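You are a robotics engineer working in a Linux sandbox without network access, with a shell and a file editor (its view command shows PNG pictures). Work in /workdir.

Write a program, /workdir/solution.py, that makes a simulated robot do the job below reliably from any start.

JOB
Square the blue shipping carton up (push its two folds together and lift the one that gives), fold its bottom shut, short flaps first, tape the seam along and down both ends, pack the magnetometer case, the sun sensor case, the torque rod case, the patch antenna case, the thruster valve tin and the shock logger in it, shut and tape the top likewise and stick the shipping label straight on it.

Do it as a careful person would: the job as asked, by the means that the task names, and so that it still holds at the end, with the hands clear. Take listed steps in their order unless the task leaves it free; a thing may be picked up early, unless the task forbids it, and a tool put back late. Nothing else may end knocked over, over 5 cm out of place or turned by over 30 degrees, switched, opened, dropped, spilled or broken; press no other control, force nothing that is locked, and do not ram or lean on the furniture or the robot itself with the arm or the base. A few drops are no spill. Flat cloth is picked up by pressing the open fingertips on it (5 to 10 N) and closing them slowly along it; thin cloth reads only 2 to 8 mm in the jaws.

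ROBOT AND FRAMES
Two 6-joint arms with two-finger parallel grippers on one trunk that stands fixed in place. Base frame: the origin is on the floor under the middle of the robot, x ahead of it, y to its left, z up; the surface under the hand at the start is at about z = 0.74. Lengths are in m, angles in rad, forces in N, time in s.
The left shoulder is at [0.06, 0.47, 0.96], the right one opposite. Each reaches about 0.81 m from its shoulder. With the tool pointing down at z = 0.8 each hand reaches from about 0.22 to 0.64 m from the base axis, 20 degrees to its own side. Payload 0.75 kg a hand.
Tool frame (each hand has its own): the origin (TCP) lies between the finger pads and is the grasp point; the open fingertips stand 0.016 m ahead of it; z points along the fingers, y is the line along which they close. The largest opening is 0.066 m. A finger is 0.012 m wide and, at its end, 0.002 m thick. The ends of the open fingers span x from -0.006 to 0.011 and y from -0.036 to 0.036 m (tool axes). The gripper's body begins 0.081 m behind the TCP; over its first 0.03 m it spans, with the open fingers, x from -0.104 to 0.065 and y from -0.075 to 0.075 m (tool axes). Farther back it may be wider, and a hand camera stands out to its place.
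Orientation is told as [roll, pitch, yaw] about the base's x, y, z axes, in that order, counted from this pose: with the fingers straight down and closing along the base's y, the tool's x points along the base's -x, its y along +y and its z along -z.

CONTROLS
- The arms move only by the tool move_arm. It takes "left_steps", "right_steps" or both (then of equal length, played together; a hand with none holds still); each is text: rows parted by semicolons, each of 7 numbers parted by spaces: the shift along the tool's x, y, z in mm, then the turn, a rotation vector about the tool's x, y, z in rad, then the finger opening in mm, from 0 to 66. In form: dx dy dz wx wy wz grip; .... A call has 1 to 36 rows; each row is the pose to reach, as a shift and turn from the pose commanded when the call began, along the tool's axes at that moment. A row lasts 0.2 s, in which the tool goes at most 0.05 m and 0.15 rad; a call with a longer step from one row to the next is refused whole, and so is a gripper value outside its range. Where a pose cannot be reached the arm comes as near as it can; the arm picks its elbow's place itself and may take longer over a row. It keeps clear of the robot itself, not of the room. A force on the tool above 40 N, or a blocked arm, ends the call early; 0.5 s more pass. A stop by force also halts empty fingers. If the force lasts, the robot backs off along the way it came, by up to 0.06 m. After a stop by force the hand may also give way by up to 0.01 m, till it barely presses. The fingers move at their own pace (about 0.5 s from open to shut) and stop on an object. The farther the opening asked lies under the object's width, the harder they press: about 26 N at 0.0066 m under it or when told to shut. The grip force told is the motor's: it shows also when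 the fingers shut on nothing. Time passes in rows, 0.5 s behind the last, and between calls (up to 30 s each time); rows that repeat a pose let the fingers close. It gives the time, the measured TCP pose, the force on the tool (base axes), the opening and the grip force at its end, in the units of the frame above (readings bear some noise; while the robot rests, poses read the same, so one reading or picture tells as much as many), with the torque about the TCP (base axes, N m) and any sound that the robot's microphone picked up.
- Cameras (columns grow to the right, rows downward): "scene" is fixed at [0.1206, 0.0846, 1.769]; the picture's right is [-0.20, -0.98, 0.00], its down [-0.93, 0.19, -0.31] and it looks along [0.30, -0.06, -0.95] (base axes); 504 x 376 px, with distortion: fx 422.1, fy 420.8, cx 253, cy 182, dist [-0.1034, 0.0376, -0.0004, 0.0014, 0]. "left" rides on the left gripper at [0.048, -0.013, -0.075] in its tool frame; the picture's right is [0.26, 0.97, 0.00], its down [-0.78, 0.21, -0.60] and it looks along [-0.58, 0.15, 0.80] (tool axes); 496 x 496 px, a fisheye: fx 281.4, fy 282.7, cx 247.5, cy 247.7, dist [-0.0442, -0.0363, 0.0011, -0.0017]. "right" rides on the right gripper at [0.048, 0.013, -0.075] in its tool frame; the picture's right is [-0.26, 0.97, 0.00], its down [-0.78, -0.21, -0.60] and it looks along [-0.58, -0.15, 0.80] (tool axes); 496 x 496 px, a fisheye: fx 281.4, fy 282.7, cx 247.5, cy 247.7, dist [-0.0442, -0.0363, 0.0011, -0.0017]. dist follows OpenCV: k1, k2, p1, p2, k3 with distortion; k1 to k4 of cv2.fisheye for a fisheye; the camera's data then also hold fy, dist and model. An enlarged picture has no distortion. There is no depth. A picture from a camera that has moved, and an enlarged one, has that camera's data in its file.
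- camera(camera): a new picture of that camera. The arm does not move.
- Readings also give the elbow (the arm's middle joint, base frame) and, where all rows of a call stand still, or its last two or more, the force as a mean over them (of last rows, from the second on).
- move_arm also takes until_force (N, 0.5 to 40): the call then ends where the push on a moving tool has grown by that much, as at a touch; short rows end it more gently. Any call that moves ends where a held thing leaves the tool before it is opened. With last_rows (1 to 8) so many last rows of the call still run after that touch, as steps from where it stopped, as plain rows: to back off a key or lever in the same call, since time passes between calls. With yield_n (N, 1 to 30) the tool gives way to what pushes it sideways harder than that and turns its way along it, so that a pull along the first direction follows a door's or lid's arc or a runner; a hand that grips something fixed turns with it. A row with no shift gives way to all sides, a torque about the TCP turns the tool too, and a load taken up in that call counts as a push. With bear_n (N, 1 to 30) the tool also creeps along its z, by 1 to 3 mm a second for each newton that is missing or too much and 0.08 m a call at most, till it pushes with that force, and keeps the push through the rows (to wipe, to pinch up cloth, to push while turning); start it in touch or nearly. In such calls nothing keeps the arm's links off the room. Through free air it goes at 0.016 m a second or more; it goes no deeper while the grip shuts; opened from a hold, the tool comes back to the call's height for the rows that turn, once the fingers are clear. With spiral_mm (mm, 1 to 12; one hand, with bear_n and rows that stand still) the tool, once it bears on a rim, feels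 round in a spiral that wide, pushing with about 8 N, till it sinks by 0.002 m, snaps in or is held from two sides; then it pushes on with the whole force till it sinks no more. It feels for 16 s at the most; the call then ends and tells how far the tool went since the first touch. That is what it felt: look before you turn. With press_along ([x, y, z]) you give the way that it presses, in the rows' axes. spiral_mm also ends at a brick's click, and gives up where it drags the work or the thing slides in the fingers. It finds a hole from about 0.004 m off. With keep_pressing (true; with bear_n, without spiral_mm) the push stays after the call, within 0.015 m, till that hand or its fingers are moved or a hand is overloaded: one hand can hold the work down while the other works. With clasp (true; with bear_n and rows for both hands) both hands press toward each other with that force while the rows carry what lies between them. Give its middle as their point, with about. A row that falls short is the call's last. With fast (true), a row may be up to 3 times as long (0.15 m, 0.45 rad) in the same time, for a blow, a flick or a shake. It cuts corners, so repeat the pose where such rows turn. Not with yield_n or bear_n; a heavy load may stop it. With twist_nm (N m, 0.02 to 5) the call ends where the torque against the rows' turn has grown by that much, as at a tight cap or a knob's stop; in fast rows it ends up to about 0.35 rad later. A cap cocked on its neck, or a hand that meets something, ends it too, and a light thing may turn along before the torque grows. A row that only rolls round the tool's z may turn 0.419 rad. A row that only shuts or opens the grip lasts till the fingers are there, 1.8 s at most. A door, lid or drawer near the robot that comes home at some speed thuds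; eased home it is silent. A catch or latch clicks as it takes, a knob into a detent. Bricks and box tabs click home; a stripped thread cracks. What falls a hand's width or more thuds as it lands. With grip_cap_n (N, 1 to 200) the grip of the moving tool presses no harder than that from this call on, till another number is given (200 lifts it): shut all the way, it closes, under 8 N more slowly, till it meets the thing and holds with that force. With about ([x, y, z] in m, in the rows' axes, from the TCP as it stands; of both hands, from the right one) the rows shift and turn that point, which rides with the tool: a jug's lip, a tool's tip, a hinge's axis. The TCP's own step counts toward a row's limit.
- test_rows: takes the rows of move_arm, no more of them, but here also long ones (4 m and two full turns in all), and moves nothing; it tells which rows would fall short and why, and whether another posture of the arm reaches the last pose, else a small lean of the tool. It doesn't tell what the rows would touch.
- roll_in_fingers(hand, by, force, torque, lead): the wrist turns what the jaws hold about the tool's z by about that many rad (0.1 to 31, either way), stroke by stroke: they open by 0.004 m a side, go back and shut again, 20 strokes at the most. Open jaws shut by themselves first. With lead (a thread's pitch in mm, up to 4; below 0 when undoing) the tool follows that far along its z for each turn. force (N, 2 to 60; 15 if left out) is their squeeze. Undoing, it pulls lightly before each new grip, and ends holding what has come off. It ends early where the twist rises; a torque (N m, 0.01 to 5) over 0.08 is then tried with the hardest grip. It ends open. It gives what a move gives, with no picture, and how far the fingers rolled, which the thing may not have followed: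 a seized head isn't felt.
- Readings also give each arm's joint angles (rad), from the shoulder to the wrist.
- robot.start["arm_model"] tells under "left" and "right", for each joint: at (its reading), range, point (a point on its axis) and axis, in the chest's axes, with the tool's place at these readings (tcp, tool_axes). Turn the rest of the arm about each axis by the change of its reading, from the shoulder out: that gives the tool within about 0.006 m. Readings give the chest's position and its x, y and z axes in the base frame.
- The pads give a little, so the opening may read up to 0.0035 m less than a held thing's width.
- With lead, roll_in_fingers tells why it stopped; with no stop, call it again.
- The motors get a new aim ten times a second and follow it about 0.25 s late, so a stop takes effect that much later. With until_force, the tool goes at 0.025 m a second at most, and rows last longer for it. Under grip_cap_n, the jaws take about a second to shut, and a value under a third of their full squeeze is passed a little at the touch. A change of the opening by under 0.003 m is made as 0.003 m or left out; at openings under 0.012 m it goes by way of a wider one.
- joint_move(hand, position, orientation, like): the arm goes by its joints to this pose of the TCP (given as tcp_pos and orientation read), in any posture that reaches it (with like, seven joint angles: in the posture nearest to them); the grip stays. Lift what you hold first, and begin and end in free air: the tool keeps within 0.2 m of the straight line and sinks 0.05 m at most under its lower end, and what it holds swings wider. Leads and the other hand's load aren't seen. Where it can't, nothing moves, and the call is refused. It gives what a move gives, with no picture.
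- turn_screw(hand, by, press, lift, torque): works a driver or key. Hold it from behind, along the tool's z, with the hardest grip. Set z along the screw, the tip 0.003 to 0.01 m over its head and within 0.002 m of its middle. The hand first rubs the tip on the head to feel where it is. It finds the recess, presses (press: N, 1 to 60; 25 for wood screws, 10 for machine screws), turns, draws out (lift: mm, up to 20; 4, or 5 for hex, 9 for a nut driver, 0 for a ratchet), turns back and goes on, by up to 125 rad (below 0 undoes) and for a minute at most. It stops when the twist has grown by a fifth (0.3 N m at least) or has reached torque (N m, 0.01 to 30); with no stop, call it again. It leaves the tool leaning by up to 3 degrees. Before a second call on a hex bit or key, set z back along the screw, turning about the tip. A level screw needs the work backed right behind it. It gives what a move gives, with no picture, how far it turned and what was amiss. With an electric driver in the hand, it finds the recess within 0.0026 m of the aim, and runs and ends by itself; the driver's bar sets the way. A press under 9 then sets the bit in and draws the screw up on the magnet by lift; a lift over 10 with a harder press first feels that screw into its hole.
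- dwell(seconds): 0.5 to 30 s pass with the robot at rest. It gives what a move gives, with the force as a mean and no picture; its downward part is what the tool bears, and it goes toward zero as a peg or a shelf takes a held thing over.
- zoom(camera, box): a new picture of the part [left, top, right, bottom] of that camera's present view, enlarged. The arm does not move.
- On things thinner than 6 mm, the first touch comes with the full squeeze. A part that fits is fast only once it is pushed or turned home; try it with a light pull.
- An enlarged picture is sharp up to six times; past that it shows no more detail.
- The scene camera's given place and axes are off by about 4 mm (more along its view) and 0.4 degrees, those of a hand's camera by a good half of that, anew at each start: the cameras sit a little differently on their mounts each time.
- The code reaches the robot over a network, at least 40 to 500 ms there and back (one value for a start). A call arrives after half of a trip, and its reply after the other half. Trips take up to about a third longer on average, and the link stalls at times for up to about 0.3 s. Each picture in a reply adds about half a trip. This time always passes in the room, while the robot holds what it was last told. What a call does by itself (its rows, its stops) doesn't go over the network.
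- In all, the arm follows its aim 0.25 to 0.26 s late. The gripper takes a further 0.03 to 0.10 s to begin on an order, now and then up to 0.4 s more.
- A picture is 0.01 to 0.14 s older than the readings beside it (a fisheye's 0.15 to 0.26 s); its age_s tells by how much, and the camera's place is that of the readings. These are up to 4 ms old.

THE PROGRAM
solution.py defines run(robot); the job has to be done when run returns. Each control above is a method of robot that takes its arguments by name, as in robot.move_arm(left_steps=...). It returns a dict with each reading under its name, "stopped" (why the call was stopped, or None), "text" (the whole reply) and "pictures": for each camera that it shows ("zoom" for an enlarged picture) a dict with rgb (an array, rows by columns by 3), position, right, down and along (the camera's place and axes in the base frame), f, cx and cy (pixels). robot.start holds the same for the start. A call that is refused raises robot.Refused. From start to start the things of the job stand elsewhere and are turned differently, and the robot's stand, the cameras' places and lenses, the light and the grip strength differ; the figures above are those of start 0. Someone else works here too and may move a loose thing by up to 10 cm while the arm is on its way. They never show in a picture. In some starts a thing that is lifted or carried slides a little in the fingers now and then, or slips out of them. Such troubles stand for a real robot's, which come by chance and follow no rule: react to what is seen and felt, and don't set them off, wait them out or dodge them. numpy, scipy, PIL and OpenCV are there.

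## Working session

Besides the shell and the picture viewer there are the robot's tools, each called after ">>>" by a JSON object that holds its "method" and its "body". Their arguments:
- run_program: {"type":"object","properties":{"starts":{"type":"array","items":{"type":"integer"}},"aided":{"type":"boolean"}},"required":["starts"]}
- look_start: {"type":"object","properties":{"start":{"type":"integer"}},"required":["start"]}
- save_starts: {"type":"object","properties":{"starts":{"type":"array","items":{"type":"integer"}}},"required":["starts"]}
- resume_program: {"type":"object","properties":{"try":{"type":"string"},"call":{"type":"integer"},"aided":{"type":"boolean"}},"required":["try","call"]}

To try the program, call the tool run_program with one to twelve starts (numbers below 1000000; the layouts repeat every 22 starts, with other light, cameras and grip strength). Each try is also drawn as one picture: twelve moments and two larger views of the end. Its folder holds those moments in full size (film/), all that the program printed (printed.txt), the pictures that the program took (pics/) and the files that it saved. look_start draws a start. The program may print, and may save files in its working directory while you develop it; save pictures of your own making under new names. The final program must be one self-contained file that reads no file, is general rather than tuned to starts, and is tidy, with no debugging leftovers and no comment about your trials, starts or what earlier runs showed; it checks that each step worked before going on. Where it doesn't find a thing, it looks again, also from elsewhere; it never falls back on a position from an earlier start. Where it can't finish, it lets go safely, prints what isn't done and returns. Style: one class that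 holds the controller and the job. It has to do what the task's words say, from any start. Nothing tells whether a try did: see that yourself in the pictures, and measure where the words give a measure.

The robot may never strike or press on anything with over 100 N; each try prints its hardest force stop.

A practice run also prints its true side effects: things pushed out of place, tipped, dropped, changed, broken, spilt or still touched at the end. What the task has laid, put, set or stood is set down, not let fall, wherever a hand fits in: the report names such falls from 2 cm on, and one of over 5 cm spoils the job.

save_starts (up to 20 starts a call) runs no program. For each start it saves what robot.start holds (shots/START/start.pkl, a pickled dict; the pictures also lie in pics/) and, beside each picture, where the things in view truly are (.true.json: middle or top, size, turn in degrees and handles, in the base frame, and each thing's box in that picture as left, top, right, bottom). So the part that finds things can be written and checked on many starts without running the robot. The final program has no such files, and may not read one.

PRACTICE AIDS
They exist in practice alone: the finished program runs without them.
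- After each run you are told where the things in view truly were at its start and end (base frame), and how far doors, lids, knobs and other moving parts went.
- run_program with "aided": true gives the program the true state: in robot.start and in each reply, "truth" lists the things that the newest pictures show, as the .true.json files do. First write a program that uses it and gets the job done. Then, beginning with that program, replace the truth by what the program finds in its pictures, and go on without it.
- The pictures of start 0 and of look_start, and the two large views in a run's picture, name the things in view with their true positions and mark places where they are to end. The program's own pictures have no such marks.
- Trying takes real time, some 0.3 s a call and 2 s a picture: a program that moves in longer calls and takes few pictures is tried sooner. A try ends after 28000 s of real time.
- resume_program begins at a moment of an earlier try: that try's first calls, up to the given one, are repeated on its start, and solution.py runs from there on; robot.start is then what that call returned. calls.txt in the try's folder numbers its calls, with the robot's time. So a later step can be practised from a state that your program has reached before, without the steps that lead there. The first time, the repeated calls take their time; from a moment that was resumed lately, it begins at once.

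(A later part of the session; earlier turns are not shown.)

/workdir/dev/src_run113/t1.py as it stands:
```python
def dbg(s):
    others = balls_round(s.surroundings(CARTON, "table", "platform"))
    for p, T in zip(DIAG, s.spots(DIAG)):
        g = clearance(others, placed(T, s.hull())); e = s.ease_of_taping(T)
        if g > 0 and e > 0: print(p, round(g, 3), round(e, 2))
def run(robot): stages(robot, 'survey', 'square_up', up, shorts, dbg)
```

```bash
cd /workdir/src; ls -la; wc -l [0-8]*.py; cat 70_pack.py
```

```text
total 276
drwxr-xr-x 3 agent agent  4096 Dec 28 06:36 .
drwxr-xr-x 8 agent agent  4096 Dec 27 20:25 ..
-rw-r--r-- 1 agent agent  8433 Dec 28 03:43 00_head.py
-rw-r--r-- 1 agent agent  8916 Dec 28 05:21 05_shapes.py
-rw-r--r-- 1 agent agent 10975 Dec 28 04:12 10_sight.py
-rw-r--r-- 1 agent agent 15318 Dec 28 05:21 30_motion.py
-rw-r--r-- 1 agent agent 17487 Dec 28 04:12 40_seeing.py
-rw-r--r-- 1 agent agent 12525 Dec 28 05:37 50_square.py
-rw-r--r-- 1 agent agent  9758 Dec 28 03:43 55_carry.py
-rw-r--r-- 1 agent agent  6073 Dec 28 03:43 60_flaps.py
-rw-r--r-- 1 agent agent 16574 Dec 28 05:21 65_tape.py
-rw-r--r-- 1 agent agent 13319 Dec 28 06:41 70_pack.py
-rw-r--r-- 1 agent agent  6085 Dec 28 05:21 75_label.py
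-rw-r--r-- 1 agent agent  3659 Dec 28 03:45 80_job.py
-rw-r--r-- 1 agent agent  8739 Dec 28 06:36 dev.py
-rw-r--r-- 1 agent agent  1074 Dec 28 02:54 drop.py
-rw-r--r-- 1 agent agent  1176 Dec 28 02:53 dropdry.py
-rw-r--r-- 1 agent agent   314 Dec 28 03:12 dropdry2.py
-rwxr-xr-x 1 agent agent  2687 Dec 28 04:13 dry.py
-rw-r--r-- 1 agent agent  1137 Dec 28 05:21 dry_more.py
-rwxr-xr-x 1 agent agent   536 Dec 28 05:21 dryall.sh
-rwxr-xr-x 1 agent agent   356 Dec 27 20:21 lg.sh
-rwxr-xr-x 1 agent agent    84 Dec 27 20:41 mk.sh
drwxr-xr-x 2 agent agent  4096 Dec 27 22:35 old
-rw-r--r-- 1 agent agent   151 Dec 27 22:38 sub.py
-rw-r--r-- 1 agent agent   333 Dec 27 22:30 t1.py
-rw-r--r-- 1 agent agent   571 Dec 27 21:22 t2.py
-rw-r--r-- 1 agent agent   166 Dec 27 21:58 t3.py
-rw-r--r-- 1 agent agent   499 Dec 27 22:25 t4.py
-rw-r--r-- 1 agent agent  3836 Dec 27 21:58 tlib.py
-rw-r--r-- 1 agent agent   720 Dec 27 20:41 tr.py
-rwxr-xr-x 1 agent agent   323 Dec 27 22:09 v.sh
-rw-r--r-- 1 agent agent   730 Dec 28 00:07 y.py
-rw-r--r-- 1 agent agent  1376 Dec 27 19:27 y0.py
-rw-r--r-- 1 agent agent   605 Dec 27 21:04 y1.py
-rw-r--r-- 1 agent agent  2119 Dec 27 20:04 y2.py
-rw-r--r-- 1 agent agent  1043 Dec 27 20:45 y3.py
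-rw-r--r-- 1 agent agent  1404 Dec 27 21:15 ychain.py
-rw-r--r-- 1 agent agent   460 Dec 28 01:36 yr.py
-rw-r--r-- 1 agent agent   718 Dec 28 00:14 z.py
   226 00_head.py
   160 05_shapes.py
   200 10_sight.py
   292 30_motion.py
   300 40_seeing.py
   225 50_square.py
   178 55_carry.py
   116 60_flaps.py
   314 65_tape.py
   258 70_pack.py
   128 75_label.py
    76 80_job.py
  2473 total

    # ------------------------------------------------------------ packing

    def item_grasps(self, name, pitches):
        """Ways (hand pose in the thing's frame, width, pitch) to take a thing from the table by two of its sides.

        The hand rolls only so far that its upper finger still gets well below the thing's top.
        """
        T = self.where(name)
        edges = [edge for edge in self.boxes(name)[:, 1:].reshape(-1, 3)
                 if abs(edge[2]) < 0.002 and 0.009 < math.hypot(*edge) < 0.029]
        for side, pitch, edge, sign in itertools.product((0, 1, -1), pitches, edges, (1, -1)):
            width = 2 * math.hypot(*edge)
            roll = side * min(12, math.degrees((2 * (T[2, 3] - TABLE) - 0.014) / (width + 0.011)))
            H = facing((*T[:2, 3], 0), -UP, y=edge * sign) @ rolled(roll) @ pitched(pitch)
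            ends = apply(H, [(x, y * (width / 2 + 0.011), 0) for x in (-0.006, 0.011) for y in (-1, 1)])
            yield inverse(T) @ shifted(H, UP * (TABLE + 0.004 - ends[:, 2].min())), width, pitch

    def best_grasp(self, name, then=lambda hand, grasp: 1):
        """The easiest (ease, hand, grasp, joint angles over it); then(hand, grasp) tells how easy it is to go on."""
        T, best = self.where(name), (0,)

        def path(grasp):
            H = T @ grasp[0]
            return {hand: [backed(H, 0.085), H, shifted(backed(H, 0.03), UP * 0.03)]}

        hands = sorted(HANDS, key=lambda hand: math.dist(SHOULDER[hand], T[:3, 3]))
        for hand, pitch in itertools.product(hands, PITCHES):
            grasps = list(self.item_grasps(name, [pitch]))
            try:
                grasp, q = self.easiest("take the " + name, grasps, path, name, "table", least=1.2 * best[0], most=0.7,
                                        opening=grasps[0][1] + 0.018)
            except Failed:
                continue
            ease = min(self.ease, then(hand, grasp))
            if ease > 1.2 * best[0]:
                best = ease, hand, grasp, q[hand]
        return best

    def glide(self, hand, path, speed, slack=0.008):
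        """Lead a hand along a path. Tells whether nothing holds it back at the end."""
        return (self.move({hand: path}, speed, rest=1) and np.linalg.norm(self.lag(hand)) < slack
                and self.reading[hand + "_force"][2] < 18)

    def pick(self, name, *then):
        """Take a thing up from the table. Gives the hand that holds it, and the grasp."""
        chosen = []

        def plan():
            ease, *chosen[:] = self.best_grasp(name, *then)
            if not ease:
                raise Failed(f"there is no room to take the {name}")
            self.park(OTHER[chosen[0]])
            return {chosen[0]: (chosen[2], chosen[1][1] + 0.018)}

        self.approach(name, plan)
        hand, (hold, width, _), _ = chosen
        H = self.where(name) @ hold
        if not (self.glide(hand, [backed(H, 0.035), backed(H, 0.012)], 0.07)
                and self.glide(hand, shifted(H, -self.lag(hand)), 0.03)):
            raise Failed(f"the fingers don't get round the {name}")
        self.set_grip({hand: 0})
        if abs(self.gap(hand) - width) > 0.006:
            raise Failed(f"the {name} isn't between the fingers")
        self.hold(hand, name, hold)
        self.move({hand: [shifted(H, UP * 0.012), shifted(backed(H, 0.03), UP * 0.03)]}, 0.05)
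        return chosen[:2]

    def put(self, hand, name, path, q):
        """Take what a hand holds down a path, set it on what it meets in the last stretch, and go back the same way.

        Gives the thing's pose, once the hand's camera has shown that it, and not bare card, is there.
        """
        self.travel(hand, q)
        if not self.glide(hand, path[1:-1], 0.07, 0.012):
            raise Failed(f"something is in the way of the {name}")
        for t in (0.35, 0.7, 1):
            if not self.glide(hand, blend(path[-2], path[-1], t), 0.03):
                break
        T = self.at(hand) @ inverse(self.holds[name])
        self.let_go(hand, self.gap(hand) + 0.013)
        self.move({hand: path[-2]}, 0.07)
        top = apply(T, circle(UP * ITEMS[name][2] / 2, 0.012))
        bare = self.looks_like(CARTON, top, hand, 0.05).mean() > 0.85
        self.move({hand: path[-3::-1]}, 0.07)
        if bare:
            self.expect(name, T)
            self.fallen.add(name)
            raise Failed(f"the {name} isn't where it was set down")
        return T

    def draw_nearer(self, name):
        """Draw a thing toward a shoulder, with the fingertips pressed on its top, if there is room for that.

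        They press just beyond its middle or, if that is too far, as near to its edge as won't tip it.
        """
        chosen = []

        def shift(hand, turn):
            return rot(UP * rad(turn)) @ unit((SHOULDER[hand] - self.where(name)[:3, 3]) * (1, 1, 0)) * 0.09

        def path(choice):
            far, (hand, turn), tilt, swivel = choice
            by, boxes = shift(hand, turn), self.boxes(name)
            spare = np.maximum(np.linalg.norm(boxes[0, 1:], axis=1) - 0.017, 0.001)
            nearer = 1 / (np.abs(unit(boxes[0, 1:]) @ unit(by)) / spare).max() if far else -0.006
            spot = vec(*boxes[0, 0, :2], corners(boxes)[..., 2].max()) + unit(by) * nearer
            first, last = [pointing(p, -unit(shift(hand, swivel)), tilt, x=-UP) @ pose((-0.011, 0, 0))
                           for p, tilt in ((spot, tilt), (spot + by, min(tilt, 35)))]
            return {hand: [shifted(backed(first, 0.04), UP * 0.04), shifted(first, UP * 0.008), first, last,
                           shifted(last, UP * 0.05)]}

        def plan():
            balls, others = balls_round(self.boxes(name)), self.surroundings(name, "table")
            ways = [(hand, turn) for turn in (0, 25, -25, 50, -50) for hand in HANDS
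                    if min(clearance(balls + (*shift(hand, turn) * t, 0), others) for t in (0.3, 0.6, 1)) > 0.003]
            choices = itertools.product((False, True), ways, (30, 40, 50, 56), (0, 25, -25))
            chosen[:] = self.easiest("", choices, path, name, opening=0.012, least=0.17, most=0.45)
            self.park(*[hand for hand in HANDS if hand not in chosen[1]])
            return {hand: (q, 0.012) for hand, q in chosen[1].items()}

        try:
            self.approach(name, plan)
        except Failed:
            return
        (hand, (_, over, first, last, away)), = path(chosen[0]).items()
        self.move({hand: over}, 0.06)
        self.move({hand: [self.pressing(hand, H, -UP * 7) for H in (first, last)] + [away]}, 0.03)
        self.expect(name, shifted(self.where(name), shift(*chosen[0][1])))
        self.park(hand)
        self.check_place(name)

    def set_aside(self, name, ease):
        """Move a thing to where it is out of the way and easy to reach, if ease() is low and that can be done."""
        if name in self.fallen:
            self.check_place(name)
        for _ in range(3):
            if ease() < 0.3 and self.best_grasp(name)[0] < 0.3:
                self.draw_nearer(name)
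        if ease() < 0.3 and self.best_grasp(name)[0]:
            self.put_aside(self.pick(name)[0])

    def put_aside(self, hand):
        """Set what a hand holds down on a free place that is easy to reach."""
        name = self.holding[hand]
        T, hold = self.taken_from[name], self.holds[name]
        taken = np.vstack([self.surroundings("table", "platform"), self.work_space()])

        def path(choice):
            place, turn = choice
            H = turned(T @ hold, UP * turn, T[:3, 3])
            H = shifted(H, place - T[:3, 3] - UP * 0.001)
            return {hand: [shifted(backed(H, 0.03), UP * 0.04), shifted(H, UP * 0.02), H]}

        places = [p for p in level_grid((self.edge + 0.07, -0.6), (0.6, 0.6), 0.025, T[2, 3]).reshape(-1, 3)
                  if 0.3 < math.dist(p[:2], SHOULDER[hand][:2]) < 0.53]
        places.sort(key=lambda p: math.dist(p, T[:3, 3]) - 8 * min(clearance(vec(*p, 0)[None], taken), 0.085))
        lying = azimuth((T @ hold)[:3, 0])
        choices = [(p, azimuth(SHOULDER[hand] - p) - lying + rad(turn)) for p in places[:12] for turn in (0, 60, -60)]
        choice, q = self.easiest("set down the " + name, choices, path, "table", most=0.6)
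        self.expect(name, resting_on(self.put(hand, name, path(choice)[hand], q[hand]), T))
        self.park(hand)
        self.check_place(name)

    def work_space(self, longer=0.07, wider=0.11, ahead=0.02):
        """Where the carton is going to stand, with a margin."""
        x, y = self.spots(ACROSS)[0][:2, 3]
        return box((x + ahead, y, TABLE), (WIDTH + wider, LENGTH + longer, 0.4))

    def make_room(self):
        """Clear the carton's place, and bring in what would be hard to reach once it stands there."""
        def ease():
            carton, self.fixtures[CARTON] = self.base.pop(CARTON), self.work_space(0.04, 0.04, 0)
            ease = self.best_grasp(name)[0]
            self.base[CARTON] = carton
            del self.fixtures[CARTON]
            return ease * (clearance(balls_round(self.boxes(name)), self.work_space()) > 0)

        self.look_round()
        for name in ITEMS:
            if not self.attempt(self.set_aside, name, ease):
                self.clear_hands()

    def slot_search(self, hand, name, grasp, T):
        """Ways for a held thing into its slot.

        The gripper's rail is nearly as wide as the carton. So the hand leans to the slot, and keeps each end of the
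        rail away from its flap while that end passes the rim.
        """
        (x, y), (hold, width, own) = SLOTS[name], grasp
        ends = carton_boxes(SQUARE, np.zeros(4), SQUARE)[[3, 4, 9, 10]]
        body = np.vstack([finger_balls(width + 0.013), PALM])

        def path(choice):
            sign, pitch, lean = choice
            roll = math.degrees(math.asin(y / (0.112 * math.cos(rad(pitch)))))
            R = rolled(roll) @ facing((0, 0, 0), -UP, y=(0, sign, 0)) @ pitched(pitch)
            thing = corners(placed(R @ inverse(hold), SHAPES[name])).reshape(-1, 3)
            low = shifted(R, vec(x, y, FLOOR - thing[:, 2].min()) - thing.mean(0) * (1, 1, 0))
            to_rim = HINGE[0] + FLAP - np.sort(apply(low, RAIL)[:, 2].reshape(2, 2, 2).min(axis=(0, 2)))
            first, second = [shifted(low, (0, aside * np.sign(y), up))
                             for aside, up in zip((0.005, -0.008), to_rim + (-0.005, 0.008))]
            high = turned(first, (0, rad(lean) * (1 if hand == LEFT else -1), 0), first[:3, 3])
            high = shifted(high, (-0.3 * x, 0, 0.215 - to_rim[0]))
            return [high, blend(high, first, 0.5), first, second, shifted(low, UP * 0.04), low]

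        def margin(choice):
            return min(clearance(np.c_[apply(H, body[:, :3]), body[:, 3]], ends) for H in path(choice))

        pitches = [own + more for more in (0, 6, -6, 12, -12, 18, -18, 24, -24)
                   if -37 < own + more < 31 and ITEMS[name][0] * abs(more) < 1.5]
        choices = ((sign, pitch, lean) for least, most in ((0.011, 1), (0.004, 0.011)) for pitch in pitches
                   for lean in (0, 15, 30) for sign in (1, -1) if least < margin((sign, pitch, lean)) <= most)
        return choices, lambda choice: {hand: [T @ H for H in path(choice)]}, width

    def ease_of_packing(self, T, most=0.9):
        """How easy it is to put in the things that are left, with the carton at a pose."""
        for name in filter(self.base.__contains__, ITEMS):
            hand = min(HANDS, key=lambda hand: math.dist(SHOULDER[hand], self.where(name)[:3, 3]))
            most = max(self.ease_of(self.slot_search(hand, name, next(self.item_grasps(name, [pitch])), T), most=most)
                       for pitch in (12, -24))
        return most

    def fell_in(self, name):
        """Tells whether a thing that slipped out of the hand went into the carton."""
        def over_carton(margin):
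            place = apply(inverse(self.where(CARTON)), self.where(name)[:3, 3])
            return (np.abs(place[:2]) < vec(LENGTH, WIDTH) / 2 + margin).all()

        likely = over_carton(0.05)
        try:
            self.check_place(name)
        except Failed:
            if likely:
                return True
            raise
        return over_carton(0)

    def pack(self, name):
        """Set a thing down in its slot, after moving it or the carton if either is hard to reach."""
        def ease(hand, grasp):
            return self.ease_of(self.slot_search(hand, name, grasp, self.where(CARTON)), most=0.7)

        if name in self.fallen and self.fell_in(name):
            del self.base[name]
            return
        self.check_place(name)
        if self.best_grasp(name, ease)[0] < 0.3:
            self.see_carton()
            if self.ease_of_packing(self.where(CARTON)) < 0.3:
                self.park(*HANDS)
                self.slide_open(ACROSS, self.ease_of_packing)
            self.set_aside(name, lambda: self.best_grasp(name, ease)[0])
        hand, grasp = self.pick(name, ease)
        self.see_carton()
        choices, path, _ = self.slot_search(hand, name, grasp, self.where(CARTON))
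        choice, q = self.easiest("pack the " + name, choices, path, CARTON, most=0.7, laden=False)
        self.put(hand, name, path(choice)[hand], q[hand])
```

```bash
cd /workdir/src; cat mk.sh y.py yr.py; cat /tmp/x.py; cat /tmp/t1.py; cat /workdir/dev/offl.py
```

```text
#!/bin/bash
cd /workdir/src; cat [0-8][0-9]_*.py dev.py tr.py "$@" > ../solution.py
def run(robot, first=0, load=None, last=99):
    def go(s):
        for i, (words, *step) in list(enumerate(s.steps()))[first:last + 1]:
            print('==', i, words); ok = s.attempt(*step); s.told(); s.checkpoint('s%d' % i)
            if not ok:
                print('NOT DONE', words); builtins.print('NOT DONE', words)
                if step[0] != s.return_gun: break
            if i in (4, 6, 7, 15): T = s.where(CARTON); print('NOTE %.2f,%.2f,%d' % (*T[:2, 3], round(math.degrees(azimuth(T[:3, 0])))), '')
            if i == 13: s.park(*HANDS)
            if i in (6, 13, 15, 17): s.shot('p%02d' % i, SCENE, s.where(CARTON)[:3, 3] + UP * 0.04, 0.17)
        s.attempt(s.clear_hands)
    stages(robot, go, load=load)

_run = run
def run(robot):
    for f in sorted(glob.glob('/workdir/runs/*/s[0-9]*.pkl'))[::-1]:
        d = pickle.load(open(f, 'rb'))
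        if 'last' in d and np.allclose(d['last'][1:], np.r_[robot.start['left_tcp_pos'], robot.start['right_tcp_pos']], atol=0.002) and -1 < robot.start['time'] - d['last'][0] < 12:
            k = int(re.search(r's(\d+).pkl', f).group(1)); return _run(robot, k + 1, 's%d' % k, k + MORE)
    builtins.print('no checkpoint')
def run(robot):
    def go(s):
        name, hand = LOGGER, LEFT
        for tilt, force, opening, roll in ((54, 6, 0.0, 90), (54, 6, 0.0, 60), (54, 6, 0.0, 35), (54, 6, 0.0, -60), (58, 4, 0.0, 75), (47, 4, 0.012, 0)):
            s.check_place(name); T = s.where(name); u = unit((SHOULDER[hand] - T[:3, 3]) * (1, 1, 0))
            spot = T[:3, 3] + UP * 0.01 - u * 0.006
            first = pointing(spot, -u, tilt, x=-UP) @ pose(R=rot(UP * rad(roll))); first = shifted(first, UP * (0.002 + 0.008 * math.cos(rad(roll)))); last = shifted(first, u * 0.012)
            s.travel(hand, solve(hand, shifted(first, UP * 0.06), vec(0, 0.5, 1.5, 0, 0.1, 0)), opening)
            s.move({hand: shifted(first, UP * 0.008)}, 0.06)
            s.move({hand: s.pressing(hand, first, -UP * force)}, 0.03)
            s.move({hand: s.pressing(hand, last, -UP * force)}, 0.03)
            s.move({hand: shifted(last, UP * 0.06)}, 0.05)
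            s.park(hand); s.loosen(name); s.see(name, SCENE, 0.02)
            print('RESULT', tilt, force, opening, roll, (s.where(name)[:3, 3] - T[:3, 3]) @ u)
    stages(robot, go, load='s2')
exec(open('/workdir/dev/offl.py').read())
class Stop(Exception): pass
for ck in ('s2','s7'):
  s=load(f'/workdir/runs/125_start120/{ck}.pkl')
  def park(*a): raise Stop
  s.park=park
  _e=s.easiest
  def easiest(*a,**k):
      r=_e(*a,**k); s.last=r[0]; return r
  s.easiest=easiest
  name='magnetometer case'; T=s.where(name)
  for d in (-0.06,-0.04,-0.02,0,0.01,0.02):
    s.expect(name, shifted(T, vec(0.83,0.56,0)*d)); s.last=None
    try: s.draw_nearer(name)
    except Stop: pass
    print(ck,d,s.last,round(s.ease,2))
# offline: load a checkpoint into a Packer with no robot
import sys, pickle, glob, os
_src = ''.join(open(f).read() for f in sorted(glob.glob('/workdir/src/[0-8][0-9]_*.py'))) + open('/workdir/src/dev.py').read()
exec(_src)
import builtins; print = builtins.print
def load(path):
    s = Packer.__new__(Packer); s.__dict__.update(pickle.load(open(path, 'rb'))); return s
```

```bash
cd /workdir/src; cat 30_motion.py
```

```text
class Packer:
    """The controller and the job."""

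    def __init__(self, robot):
        self.robot, self.reading, self.heard, self.stopped = robot, robot.start, [], None
        self.lenses = robot.start["pictures"]
        self.mounts = {hand: inverse(self.read_pose(hand)) @ camera_pose(self.lenses[hand]) for hand in HANDS}

        # The estimate, its covariance, and for each thing that lies about the pose from which its part is counted.
        self.state = np.zeros(sum(len(spread) for spread in SPREADS.values()))
        self.doubt = np.diag(np.concatenate(list(SPREADS.values())) ** 2)
        self.base = {}
        self.fixtures = {"platform": PLATFORM, "table": box((0.7, 0, TABLE - 0.1), (1.1, 2.4, 0.2))}
        self.edge, self.gun_place, self.lower_flaps, self.fallen = None, None, 0, set()

        # For each hand: its last command, the joint angles meant by that, and the way each joint last turned.
        self.sent, self.joints, self.side = {}, {}, {}
        self.grip, self.load = dict.fromkeys(HANDS, OPEN), dict.fromkeys(HANDS, NO_LOAD)

        # For each hand what it holds, by name and as balls; for each such thing the hand's pose on it, and its place.
        self.holding, self.held = dict.fromkeys(HANDS), {hand: [] for hand in HANDS}
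        self.holds, self.taken_from = {GUN: GUN_HOLD}, {}

        # What planning has chosen: how easy its last choice is, and how the hands are held at the folds and the label.
        self.ease, self.stance, self.skew, self.amends, self.peeled = 0, {}, 0, pose(), None
        self.random = np.random.default_rng(0)
        for hand in HANDS:
            self.hold_still(hand)

    # ------------------------------------------------------------ moving

    def call(self, control, **arguments):
        """Use a control of the robot, and keep its readings and the sounds that it tells of."""
        reply = getattr(self.robot, control)(**arguments)
        if "left_tcp_pos" in reply:
            self.reading = reply
        self.heard += re.findall(r"\b(?:rip|snap|thud)\b", reply["text"])
        return reply

    def read_pose(self, hand):
        R = Rotation.from_euler("xyz", self.reading[hand + "_orientation"]).as_matrix() @ FINGERS_DOWN
        return backed(pose(self.reading[hand + "_tcp_pos"], R), -TIP)

    def read_joints(self, hand):
        q = np.delete(self.reading[hand + "_joint angles"], 2) * JOINT_SIGN[hand]
        exact = solve(hand, self.read_pose(hand), q)
        return q if exact is None else exact

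    def hold_still(self, hand):
        """Command the hand to stay where it is, so that the pose that further rows start from is known."""
        q = self.joints[hand] = self.read_joints(hand)
        self.side[hand] = np.zeros(6)
        self.sent[hand] = forward(hand, q + drag(hand, q, self.side[hand], self.load[hand]))
        T = backed(self.sent[hand], TIP)
        self.call("joint_move", hand=hand, position=T[:3, 3].tolist(),
                  orientation=Rotation.from_matrix(T[:3, :3] @ FINGERS_DOWN).as_euler("xyz").tolist(),
                  like=np.insert(q * JOINT_SIGN[hand], 2, 0).tolist())

    def offsets(self, hand):
        """By how much the joints' true angles differ from their readings."""
        return self.state[PART["zero", hand]] + self.state[PART["play", hand]]

    def at(self, hand):
        """Where the hand truly is."""
        return forward(hand, self.read_joints(hand) + self.offsets(hand))

    def aim(self, hand):
        """Where the hand was last told to be."""
        return forward(hand, self.joints[hand] + self.offsets(hand))

    def lag(self, hand):
        """How far something holds the fingertips off their aim."""
        return self.at(hand)[:3, 3] - self.aim(hand)[:3, 3]

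    def gap(self, hand):
        return self.reading[hand + "_finger_gap"]

    def send(self, rows, **options):
        """Play rows of (joint angles, opening) for one hand or both. Tells whether they ran to their end."""
        aims = {}
        for hand in rows:
            aims[hand] = [(self.sent[hand], self.grip[hand])]
            for q, opening in rows[hand]:
                self.side[hand] = np.clip(self.side[hand] + (q - self.joints[hand]) / 0.0015, -1, 1)
                self.joints[hand], self.grip[hand] = q, opening
                aims[hand].append((forward(hand, q + drag(hand, q, self.side[hand], self.load[hand])), opening))
        fine = {hand: [] for hand in rows}
        for i in range(len(aims[hand]) - 1):
            steps = [apart(backed(a[i][0], TIP), backed(a[i + 1][0], TIP)) for a in aims.values()]
            parts = 1 + int((np.array(steps) / (0.048, 0.145)).max())
            for hand, a in aims.items():
                fine[hand] += [(blend(a[i][0], a[i + 1][0], (k + 1) / parts), a[i + 1][1]) for k in range(parts)]
        for first in range(0, len(fine[hand]), 36):
            text = {}
            for hand in rows:
                origin, lines = inverse(backed(self.sent[hand], TIP)), []
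                for T, opening in fine[hand][first:first + 36]:
                    step = origin @ backed(T, TIP)
                    numbers = [*step[:3, 3] * 1000, *rotvec(step[:3, :3]), min(opening, OPEN) * 1000]
                    lines.append(" ".join(f"{n:.5f}" for n in numbers))
                    self.sent[hand] = T
                text[hand + "_steps"] = "; ".join(lines)
            reply = self.call("move_arm", **text, **options)
            self.stopped, short = reply["stopped"], "out of reach" in reply["text"]
            for hand in HANDS if self.stopped else rows if short else ():
                self.hold_still(hand)
            for hand, name in self.holding.items():
                if name and ("left the tool" in str(self.stopped) if name == LABEL else self.gap(hand) < 0.008):
                    self.lose(hand)
            if self.stopped or short:
                return False
        return True

    def move(self, paths, speed=0.15, rest=0, **options):
        """Lead one hand or both through key poses, each a pose or a pair of pose and opening."""
        keys = {}
        for hand, path in paths.items():
            keys[hand] = [(self.aim(hand), self.grip[hand])]
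            for key in path if isinstance(path, list) else [path]:
                keys[hand].append(key if isinstance(key, tuple) else (key, keys[hand][-1][1]))
        rows = {hand: [(self.joints[hand], None)] for hand in paths}
        for i in range(len(keys[hand]) - 1):
            steps = np.array([apart(k[i][0], k[i + 1][0]) for k in keys.values()])
            parts = 1 + int((steps / (0.2 * speed, min(0.125, 1.2 * speed))).max())
            for part in range(parts):
                goals = {hand: self.joints_for(hand, blend(k[i][0], k[i + 1][0], (part + 1) / parts), rows[hand][-1][0])
                         for hand, k in keys.items()}
                shoulder = max(abs(q[1] - rows[hand][-1][0][1]) for hand, q in goals.items())
                for hand, q in goals.items():
                    between = np.linspace(rows[hand][-1][0], q, 2 + int(shoulder / (0.4 * speed + 0.002)))
                    rows[hand] += [(q, keys[hand][i + 1][1]) for q in between[1:]]
        return self.send({hand: r[1:] + r[-1:] * rest for hand, r in rows.items()}, **options)

    def joints_for(self, hand, T, near):
        """What the joints have to read for the hand to be at a pose, or as near as it gets to one just out of reach."""
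        T = shifted(T, unit(SHOULDER[hand] - backed(T, HAND)[:3, 3]) * np.clip(0.004 - spare_reach(hand, T), 0, 0.008))
        q = solve(hand, T, near + self.offsets(hand))
        if q is None:
            raise Failed(f"the {hand} hand can't reach {np.round(T[:3, 3], 2)}")
        return q - self.offsets(hand)

    def pressing(self, hand, T, force):
        """The aim that makes the soft arm push with a force while its fingertips are at a pose."""
        q = solve(hand, T, self.posture(hand))
        if q is None:
            return T
        _, points, axes = chain(hand, q)
        return forward(hand, q + COMPLIANCE * (np.cross(T[:3, 3] - points, force) * axes).sum(1))

    def set_grip(self, openings, **options):
        return self.send({hand: [(self.joints[hand], g)] * 3 for hand, g in openings.items()}, **options)

    def hold(self, hand, name, hold):
        """Note that a hand, at a pose in a thing's frame, has taken that thing up."""
        self.holding[hand], self.holds[name] = name, hold
        self.held[hand] = [balls_round(placed(inverse(hold), SHAPES[name]))]
        self.taken_from.setdefault(name, self.where(name))
        del self.base[name]

    def lose(self, hand):
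        """Note that what a hand held has slipped out, and break the step off."""
        name = self.holding[hand]
        self.expect(name, resting_on(self.at(hand) @ inverse(self.holds[name]), self.taken_from[name]))
        self.fallen.add(name)
        self.let_go(hand, 0.04)
        raise Failed(f"the {name} slipped out of the {hand} hand")

    def let_go(self, hand, opening):
        self.taken_from.pop(self.holding[hand], None)
        self.holding[hand], self.held[hand], self.load[hand] = None, [], NO_LOAD
        self.set_grip({hand: opening}, grip_cap_n=200)

    # ------------------------------------------------------------ finding a way

    def surroundings(self, *but):
        """The boxes of all that is known to stand about, save the things named."""
        return np.vstack([boxes for name, boxes in self.fixtures.items() if name not in but]
                         + [self.boxes(name) for name in self.base if name not in but])

    def posture(self, hand):
        """The true joint angles that the arm was last told to take."""
        return self.joints[hand] + self.offsets(hand)

    def room(self, hand, *but, opening=None, laden=True):
        """A function of the arm's joint angles: its gap to all but the things named. An arm named counts as parked."""
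        boxes, other = self.surroundings(*but), OTHER[hand]
        posture = PARK[other] if other in but else self.posture(other)
        other = arm_balls(other, posture, self.grip[other], *self.held[other])

        def gap(q):
            balls = arm_balls(hand, q, self.grip[hand] if opening is None else opening, *self.held[hand] * laden)
            return min(clearance(balls, boxes), (cdist(balls[:, :3], other[:, :3]) - balls[:, 3:] - other[:, 3]).min())
        return gap

    def way(self, hand, goal, opening, margin):
        """The shortest clear way to some joint angles that is found among postures round its two ends."""
        start, gap = self.posture(hand), self.room(hand, opening=opening)
        ends = [(forward(hand, q), q, gap(q)) for q in (start, goal)]

        def clear(q):
            T = forward(hand, q)
            needed = min(margin, *[own - 0.004 + 6 * margin * np.dot(apart(T, end), (1, 0.1)) for end, _, own in ends])
            return joint_room(q) > 0.03 and gap(q) > needed

        def stops():
            for end, q, _ in ends:
                for by in (0.06, 0.12, 0.2):
                    for T in (backed(end, by), shifted(end, UP * by), shifted(backed(end, by), UP * by)):
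                        yield solve(hand, T, q)
            for _ in range(60):
                q = start + (goal - start) * self.random.random()
                q[:3] += (PARK[hand] - q)[:3] * self.random.random(3) ** 2
                yield q + self.random.normal(0, 0.2, 6)

        nodes, checked, more = [start, goal], {}, stops()
        while True:
            cost = cdist(np.multiply(nodes, SWING), np.multiply(nodes, SWING)) + 0.05
            for pair, good in checked.items():
                cost[pair] *= good
            before, route = dijkstra(cost, indices=0, return_predecessors=True)[1], [1]
            while route[0] > 0:
                route.insert(0, before[route[0]])
            if route[0] < 0:
                fresh = [q for q in more if q is not None and clear(q)]
                if not fresh:
                    return None
                nodes += fresh
                continue
            for pair in zip(route, route[1:]):
                if pair not in checked:
                    checked[pair] = all(map(clear, np.linspace(*[nodes[i] for i in pair], 3 + int(cost[pair] / 0.02))))
                if not checked[pair]:
                    break
            else:
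                return [nodes[i] for i in route]

    def travel(self, hand, goal, opening=None, near=None, speed=0.2):
        """Take the hand through free air to a pose or to joint angles."""
        q = goal if np.ndim(goal) == 1 else solve(hand, goal, near)
        opening = self.grip[hand] if opening is None else opening
        for _ in range(3):
            ways = (self.way(hand, q, opening, margin) for margin in (0.035, 0.025, 0.018, 0.012) if q is not None)
            way = next(filter(None, ways), None)
            if not way:
                raise Failed(f"there is no clear way for the {hand} hand")
            self.forget(("play", hand))
            rows = []
            for a, b in zip(way, way[1:]):
                poses = [forward(hand, between) for between in np.linspace(a, b, 9)]
                parts = 1 + int(8 * (np.array(list(map(apart, poses, poses[1:]))) / (0.2 * speed, 0.65 * speed)).max())
                rows += [(between - self.offsets(hand), opening) for between in np.linspace(a, b, parts + 1)[1:]]
            if self.send({hand: rows}) and np.abs(self.read_joints(hand) - self.joints[hand]).max() < 1:
                return
            if self.stopped:
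                break
            self.hold_still(hand)
        raise Failed(f"the {hand} hand was stopped on its way")

    def park(self, *hands):
        """Take arms to their sides, out of the way and out of the scene camera's view."""
        for hand in hands:
            if np.abs(self.joints[hand] - PARK[hand]).max() > 0.2:
                self.travel(hand, PARK[hand])

    def easiest(self, what, choices, paths, *but, least=0, most=0.9, **hand_as):
        """Of several choices the one whose paths, given for each hand, are easiest; the earlier of equal ones.

        Gives that choice and, for each hand, the joint angles to begin with; self.ease tells how easy it is.
        """
        gaps = {hand: self.room(hand, *HANDS, *but, **hand_as) for hand in HANDS}
        self.ease, best = least, None
        for choice in choices:
            if self.ease >= most:
                break
            tried = {hand: rehearse(hand, poses, gaps[hand], least=self.ease) for hand, poses in paths(choice).items()}
            ease = min(most, *[ease for ease, _ in tried.values()])
            if ease > self.ease * (1.05 if best else 1):
                self.ease, best = ease, (choice, {hand: q for hand, (_, q) in tried.items()})
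        if not best:
            raise Failed(f"there is no room to {what}")
        return best

    def ease_of(self, *searches, most=0.9):
        """How easy the hardest of several things is, each given as the choices and paths for easiest()."""
        try:
            for choices, paths, opening in searches:
                self.easiest("", choices, paths, CARTON, opening=opening, most=most)
                most = self.ease
        except Failed:
            return 0
        return most
```

```bash
cd /workdir/src; cat 00_head.py
```

```text
"""Square up, tape, pack and label a shipping carton with two arms.

Poses are 4 x 4 matrices in the base frame. A hand's pose is that of the point between its fingertips.

The things are found by laying the outlines of simple box models on the pictures. The same estimate holds the errors
of the joints' readings and of the cameras' mounts, so each look from a hand also corrects that arm. A motion is
rehearsed on a model of the arm, among the known things, before it is made. The arms are soft: they press by aiming
beyond what they touch, and feel by how far they trail their aim.
"""
import itertools
import math
import re

import cv2
import numpy as np
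from scipy.sparse.csgraph import dijkstra
from scipy.spatial.distance import cdist
from scipy.spatial.transform import Rotation

LEFT, RIGHT = HANDS = ("left", "right")
OTHER, SIDES = {LEFT: RIGHT, RIGHT: LEFT}, ((LEFT, 1), (RIGHT, -1))
UP = np.array([0.0, 0.0, 1.0])
TABLE = 0.74
rad = math.radians


class Failed(Exception):
    """A step of the job could not be done."""


# ---------------------------------------------------------------- geometry

def vec(*values):
    return np.array(values, float)


def unit(v):
    return np.asarray(v, float) / np.linalg.norm(v, axis=-1, keepdims=True)


def heading(angle):
    """The level direction at an angle from the x axis."""
    return vec(math.cos(angle), math.sin(angle), 0)


def azimuth(v):
    return math.atan2(v[1], v[0])


def wrap(angle, period=2 * math.pi):
    return (angle + period / 2) % period - period / 2


def rot(rotvec):
    return cv2.Rodrigues(np.asarray(rotvec, float))[0]


def rotvec(R):
    return Rotation.from_matrix(R).as_rotvec()


def pose(p=(0, 0, 0), R=None):
    T = np.eye(4)
    T[:3, 3] = p
    if R is not None:
        T[:3, :3] = R
    return T


def facing(p, z, x=None, y=None):
    """The pose at p with this z axis and with its x or y axis as near as can be to the one given."""
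    z = unit(z)
    x = unit(np.cross(y if x is None else np.cross(z, x), z))
    return pose(p, np.column_stack([x, np.cross(z, x), z]))


def upright(p, yaw):
    return pose(p, rot(UP * yaw))


def apply(T, points):
    return np.asarray(points, float) @ T[:3, :3].T + T[:3, 3]


def inverse(T):
    return pose(-T[:3, :3].T @ T[:3, 3], T[:3, :3].T)


def shifted(T, by):
    return pose(by) @ T


def backed(T, by):
    """The hand pose drawn back along its fingers."""
    return T @ pose((0, 0, -by))


def pitched(degrees):
    return pose(R=rot((0, rad(degrees), 0)))


def rolled(degrees):
    return pose(R=rot((rad(degrees), 0, 0)))


def turned(T, by, about):
    """A pose turned by a rotation vector about a point."""
    R = rot(by)
    return pose(about - R @ about, R) @ T


def blend(A, B, t):
    """The pose at a share of the way from one pose to another."""
    return pose(A[:3, 3] + (B[:3, 3] - A[:3, 3]) * t, A[:3, :3] @ rot(rotvec(A[:3, :3].T @ B[:3, :3]) * t))


def pointing(p, toward, tilt, **axis):
    """A hand at p whose fingers point down, but tilted by so many degrees toward a level direction."""
    return facing(p, toward * math.sin(rad(tilt)) - UP * math.cos(rad(tilt)), **axis)


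def apart(A, B):
    """Distance and angle between two poses."""
    return np.linalg.norm(B[:3, 3] - A[:3, 3]), np.linalg.norm(rotvec(A[:3, :3].T @ B[:3, :3]))


# ---------------------------------------------------------------- the arms
# Joints: azimuth, shoulder, elbow, forearm roll, wrist bend, tool roll; right-handed on both arms.

SHOULDER = {LEFT: vec(0.06, 0.47, 0.96), RIGHT: vec(0.06, -0.47, 0.96)}
JOINT_SIGN = {LEFT: vec(-1, 1, 1, -1, 1, -1), RIGHT: np.ones(6)}
JOINT_LOW = vec(-3.054, -1.815, 0.035, -3.054, -1.833, -3.054)
JOINT_HIGH = vec(3.054, 1.222, 3.107, 3.054, 2.199, 3.054)
PARK = {LEFT: vec(1, -0.75, 2.2, 0, 1.55, 0), RIGHT: vec(-1, -0.75, 2.2, 0, 1.55, 0)}
SWING = vec(0.5, 0.5, 0.4, 0.2, 0.2, 0.15)  # about how far each joint moves the hand, in m a rad
UPPER_ARM, FOREARM = vec(0.06, 0, 0.3), 0.3
HAND, TIP = 0.2157, 0.016  # from the wrist and from the TCP to the fingertips
FINGERS_DOWN = np.diag([-1.0, 1.0, -1.0])
OPEN = 0.066
COMPLIANCE = vec(0.0062, 0.005, 0.0045, 0.011, 0.008, 0.05)  # how far each joint gives, in rad a N m
NO_LOAD = (0, (0, 0, 0))  # a mass, and its place in the hand


def chain(hand, q):
    """The fingertip pose, and a point on and the axis of each joint."""
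    R, frames = np.eye(3), []
    for angle, axis in zip(q, np.eye(3)[[2, 1, 1, 2, 1, 2]]):
        R = R @ rot(axis * angle)
        frames.append((R, R @ axis))
    elbow = SHOULDER[hand] + frames[1][0] @ UPPER_ARM
    wrist = elbow + frames[2][0][:, 2] * FOREARM
    points = np.array([SHOULDER[hand], SHOULDER[hand], elbow, wrist, wrist, wrist])
    return pose(wrist + R[:, 2] * HAND, R), points, np.array([axis for _, axis in frames])


def forward(hand, q):
    return chain(hand, q)[0]


def joint_room(q):
    """How far the joints are from their nearest stop."""
    return min((q - JOINT_LOW).min(), (JOINT_HIGH - q).min())


def spare_reach(hand, T):
    """How much farther than to a pose the arm could stretch."""
    return np.linalg.norm(UPPER_ARM) + FOREARM - math.dist(backed(T, HAND)[:3, 3], SHOULDER[hand])


def postures(hand, T):
    """The two sets of joint angles that give a fingertip pose, or none if it is too far or too near."""
    w = backed(T, HAND)[:3, 3] - SHOULDER[hand]
    d, upper, crank = np.linalg.norm(w), np.linalg.norm(UPPER_ARM), math.atan2(UPPER_ARM[0], UPPER_ARM[2])
    if not 0.1 < d < upper + FOREARM - 0.003:
        return []
    shoulder = math.atan2(math.hypot(w[0], w[1]), w[2]) - crank
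    shoulder -= math.acos((upper ** 2 + d ** 2 - FOREARM ** 2) / (2 * upper * d))
    elbow = math.pi + crank - math.acos((upper ** 2 + FOREARM ** 2 - d ** 2) / (2 * upper * FOREARM))
    M = (rot(UP * azimuth(w)) @ rot((0, shoulder + elbow, 0))).T @ T[:3, :3]
    q = vec(azimuth(w), shoulder, elbow, math.atan2(M[1, 2], M[0, 2]), math.acos(np.clip(M[2, 2], -1, 1)),
            math.atan2(M[2, 1], -M[2, 0]))
    return sorted([q, wrap(q * vec(1, 1, 1, 1, -1, 1) + vec(0, 0, 0, math.pi, 0, math.pi))], key=lambda q: abs(q[3]))


def solve(hand, T, near=None):
    """Joint angles within their limits for a fingertip pose, nearest to the ones given, or None."""
    if near is None:
        return next((q for q in postures(hand, T) if joint_room(q) > 0.12), None)
    q = min((near + wrap(q - near) for q in postures(hand, T)), key=lambda q: np.abs(q - near).sum(), default=None)
    return q if q is not None and joint_room(q) > 0.03 else None


def rehearse(hand, poses, gap=None, start=None, least=0):
    """How easily an arm follows poses, from 0 (not at all) to 1, and the joint angles to begin with.

    What counts is the least of its room in the joints, its spare reach, the bend of its wrist and its gap to things.
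    """
    best, steps = (0, None), [(poses[0], True)]
    for A, B in zip(poses, poses[1:]):
        parts = 1 + int(np.dot(apart(A, B), (16, 4)))
        steps += [(blend(A, B, k / parts), False) for k in range(1, parts)] + [(B, True)]
    for q in postures(hand, poses[0]) if start is None else [start]:
        first, ease = q, 1 - 0.01 * np.abs(q[3::2]).sum()
        for T, key in steps:
            q = solve(hand, T, q)
            if q is None:
                break
            ease = min(ease, joint_room(q) / 0.3, spare_reach(hand, T) / 0.04, q[4] * np.sign(first[4]) / 0.25,
                       gap(q) / 0.02 if gap and key else 1)
            if ease <= max(best[0], least):
                break
        else:
            best = ease, first
    return best


def drag(hand, q, side, load):
    """How far each motor's aim has to lead its joint to bear the arm's weight and a load, and to beat friction."""
    T, points, axes = chain(hand, q)
    masses = (((points[1] + points[2]) / 2, 1.2, 2), ((points[2] + points[3]) / 2, 0.9, 3), (points[3], 0.5, 4),
              (apply(T, (-0.01, 0, 0.08 - HAND)), 0.9, 6))
    weight = sum((np.cross(at - points, -9.81 * mass * UP) * axes).sum(1) * (np.arange(6) < borne_by)
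                 for at, mass, borne_by in masses)
    carried = (np.cross(apply(T, load[1]) - points, -9.81 * load[0] * UP) * axes).sum(1)
    friction = vec(2.7, 10 + 0.85 * abs(weight[1]) + 2.5 * abs(carried[1]), 9.6, 3.2, 4.8, 3.6)
    return (friction * side - vec(0, 2.3, 1.4, 11, 6, 0) * weight) / 1000 - vec(0, 0.0049, 0.0105, 0, 0, 0) * carried
```

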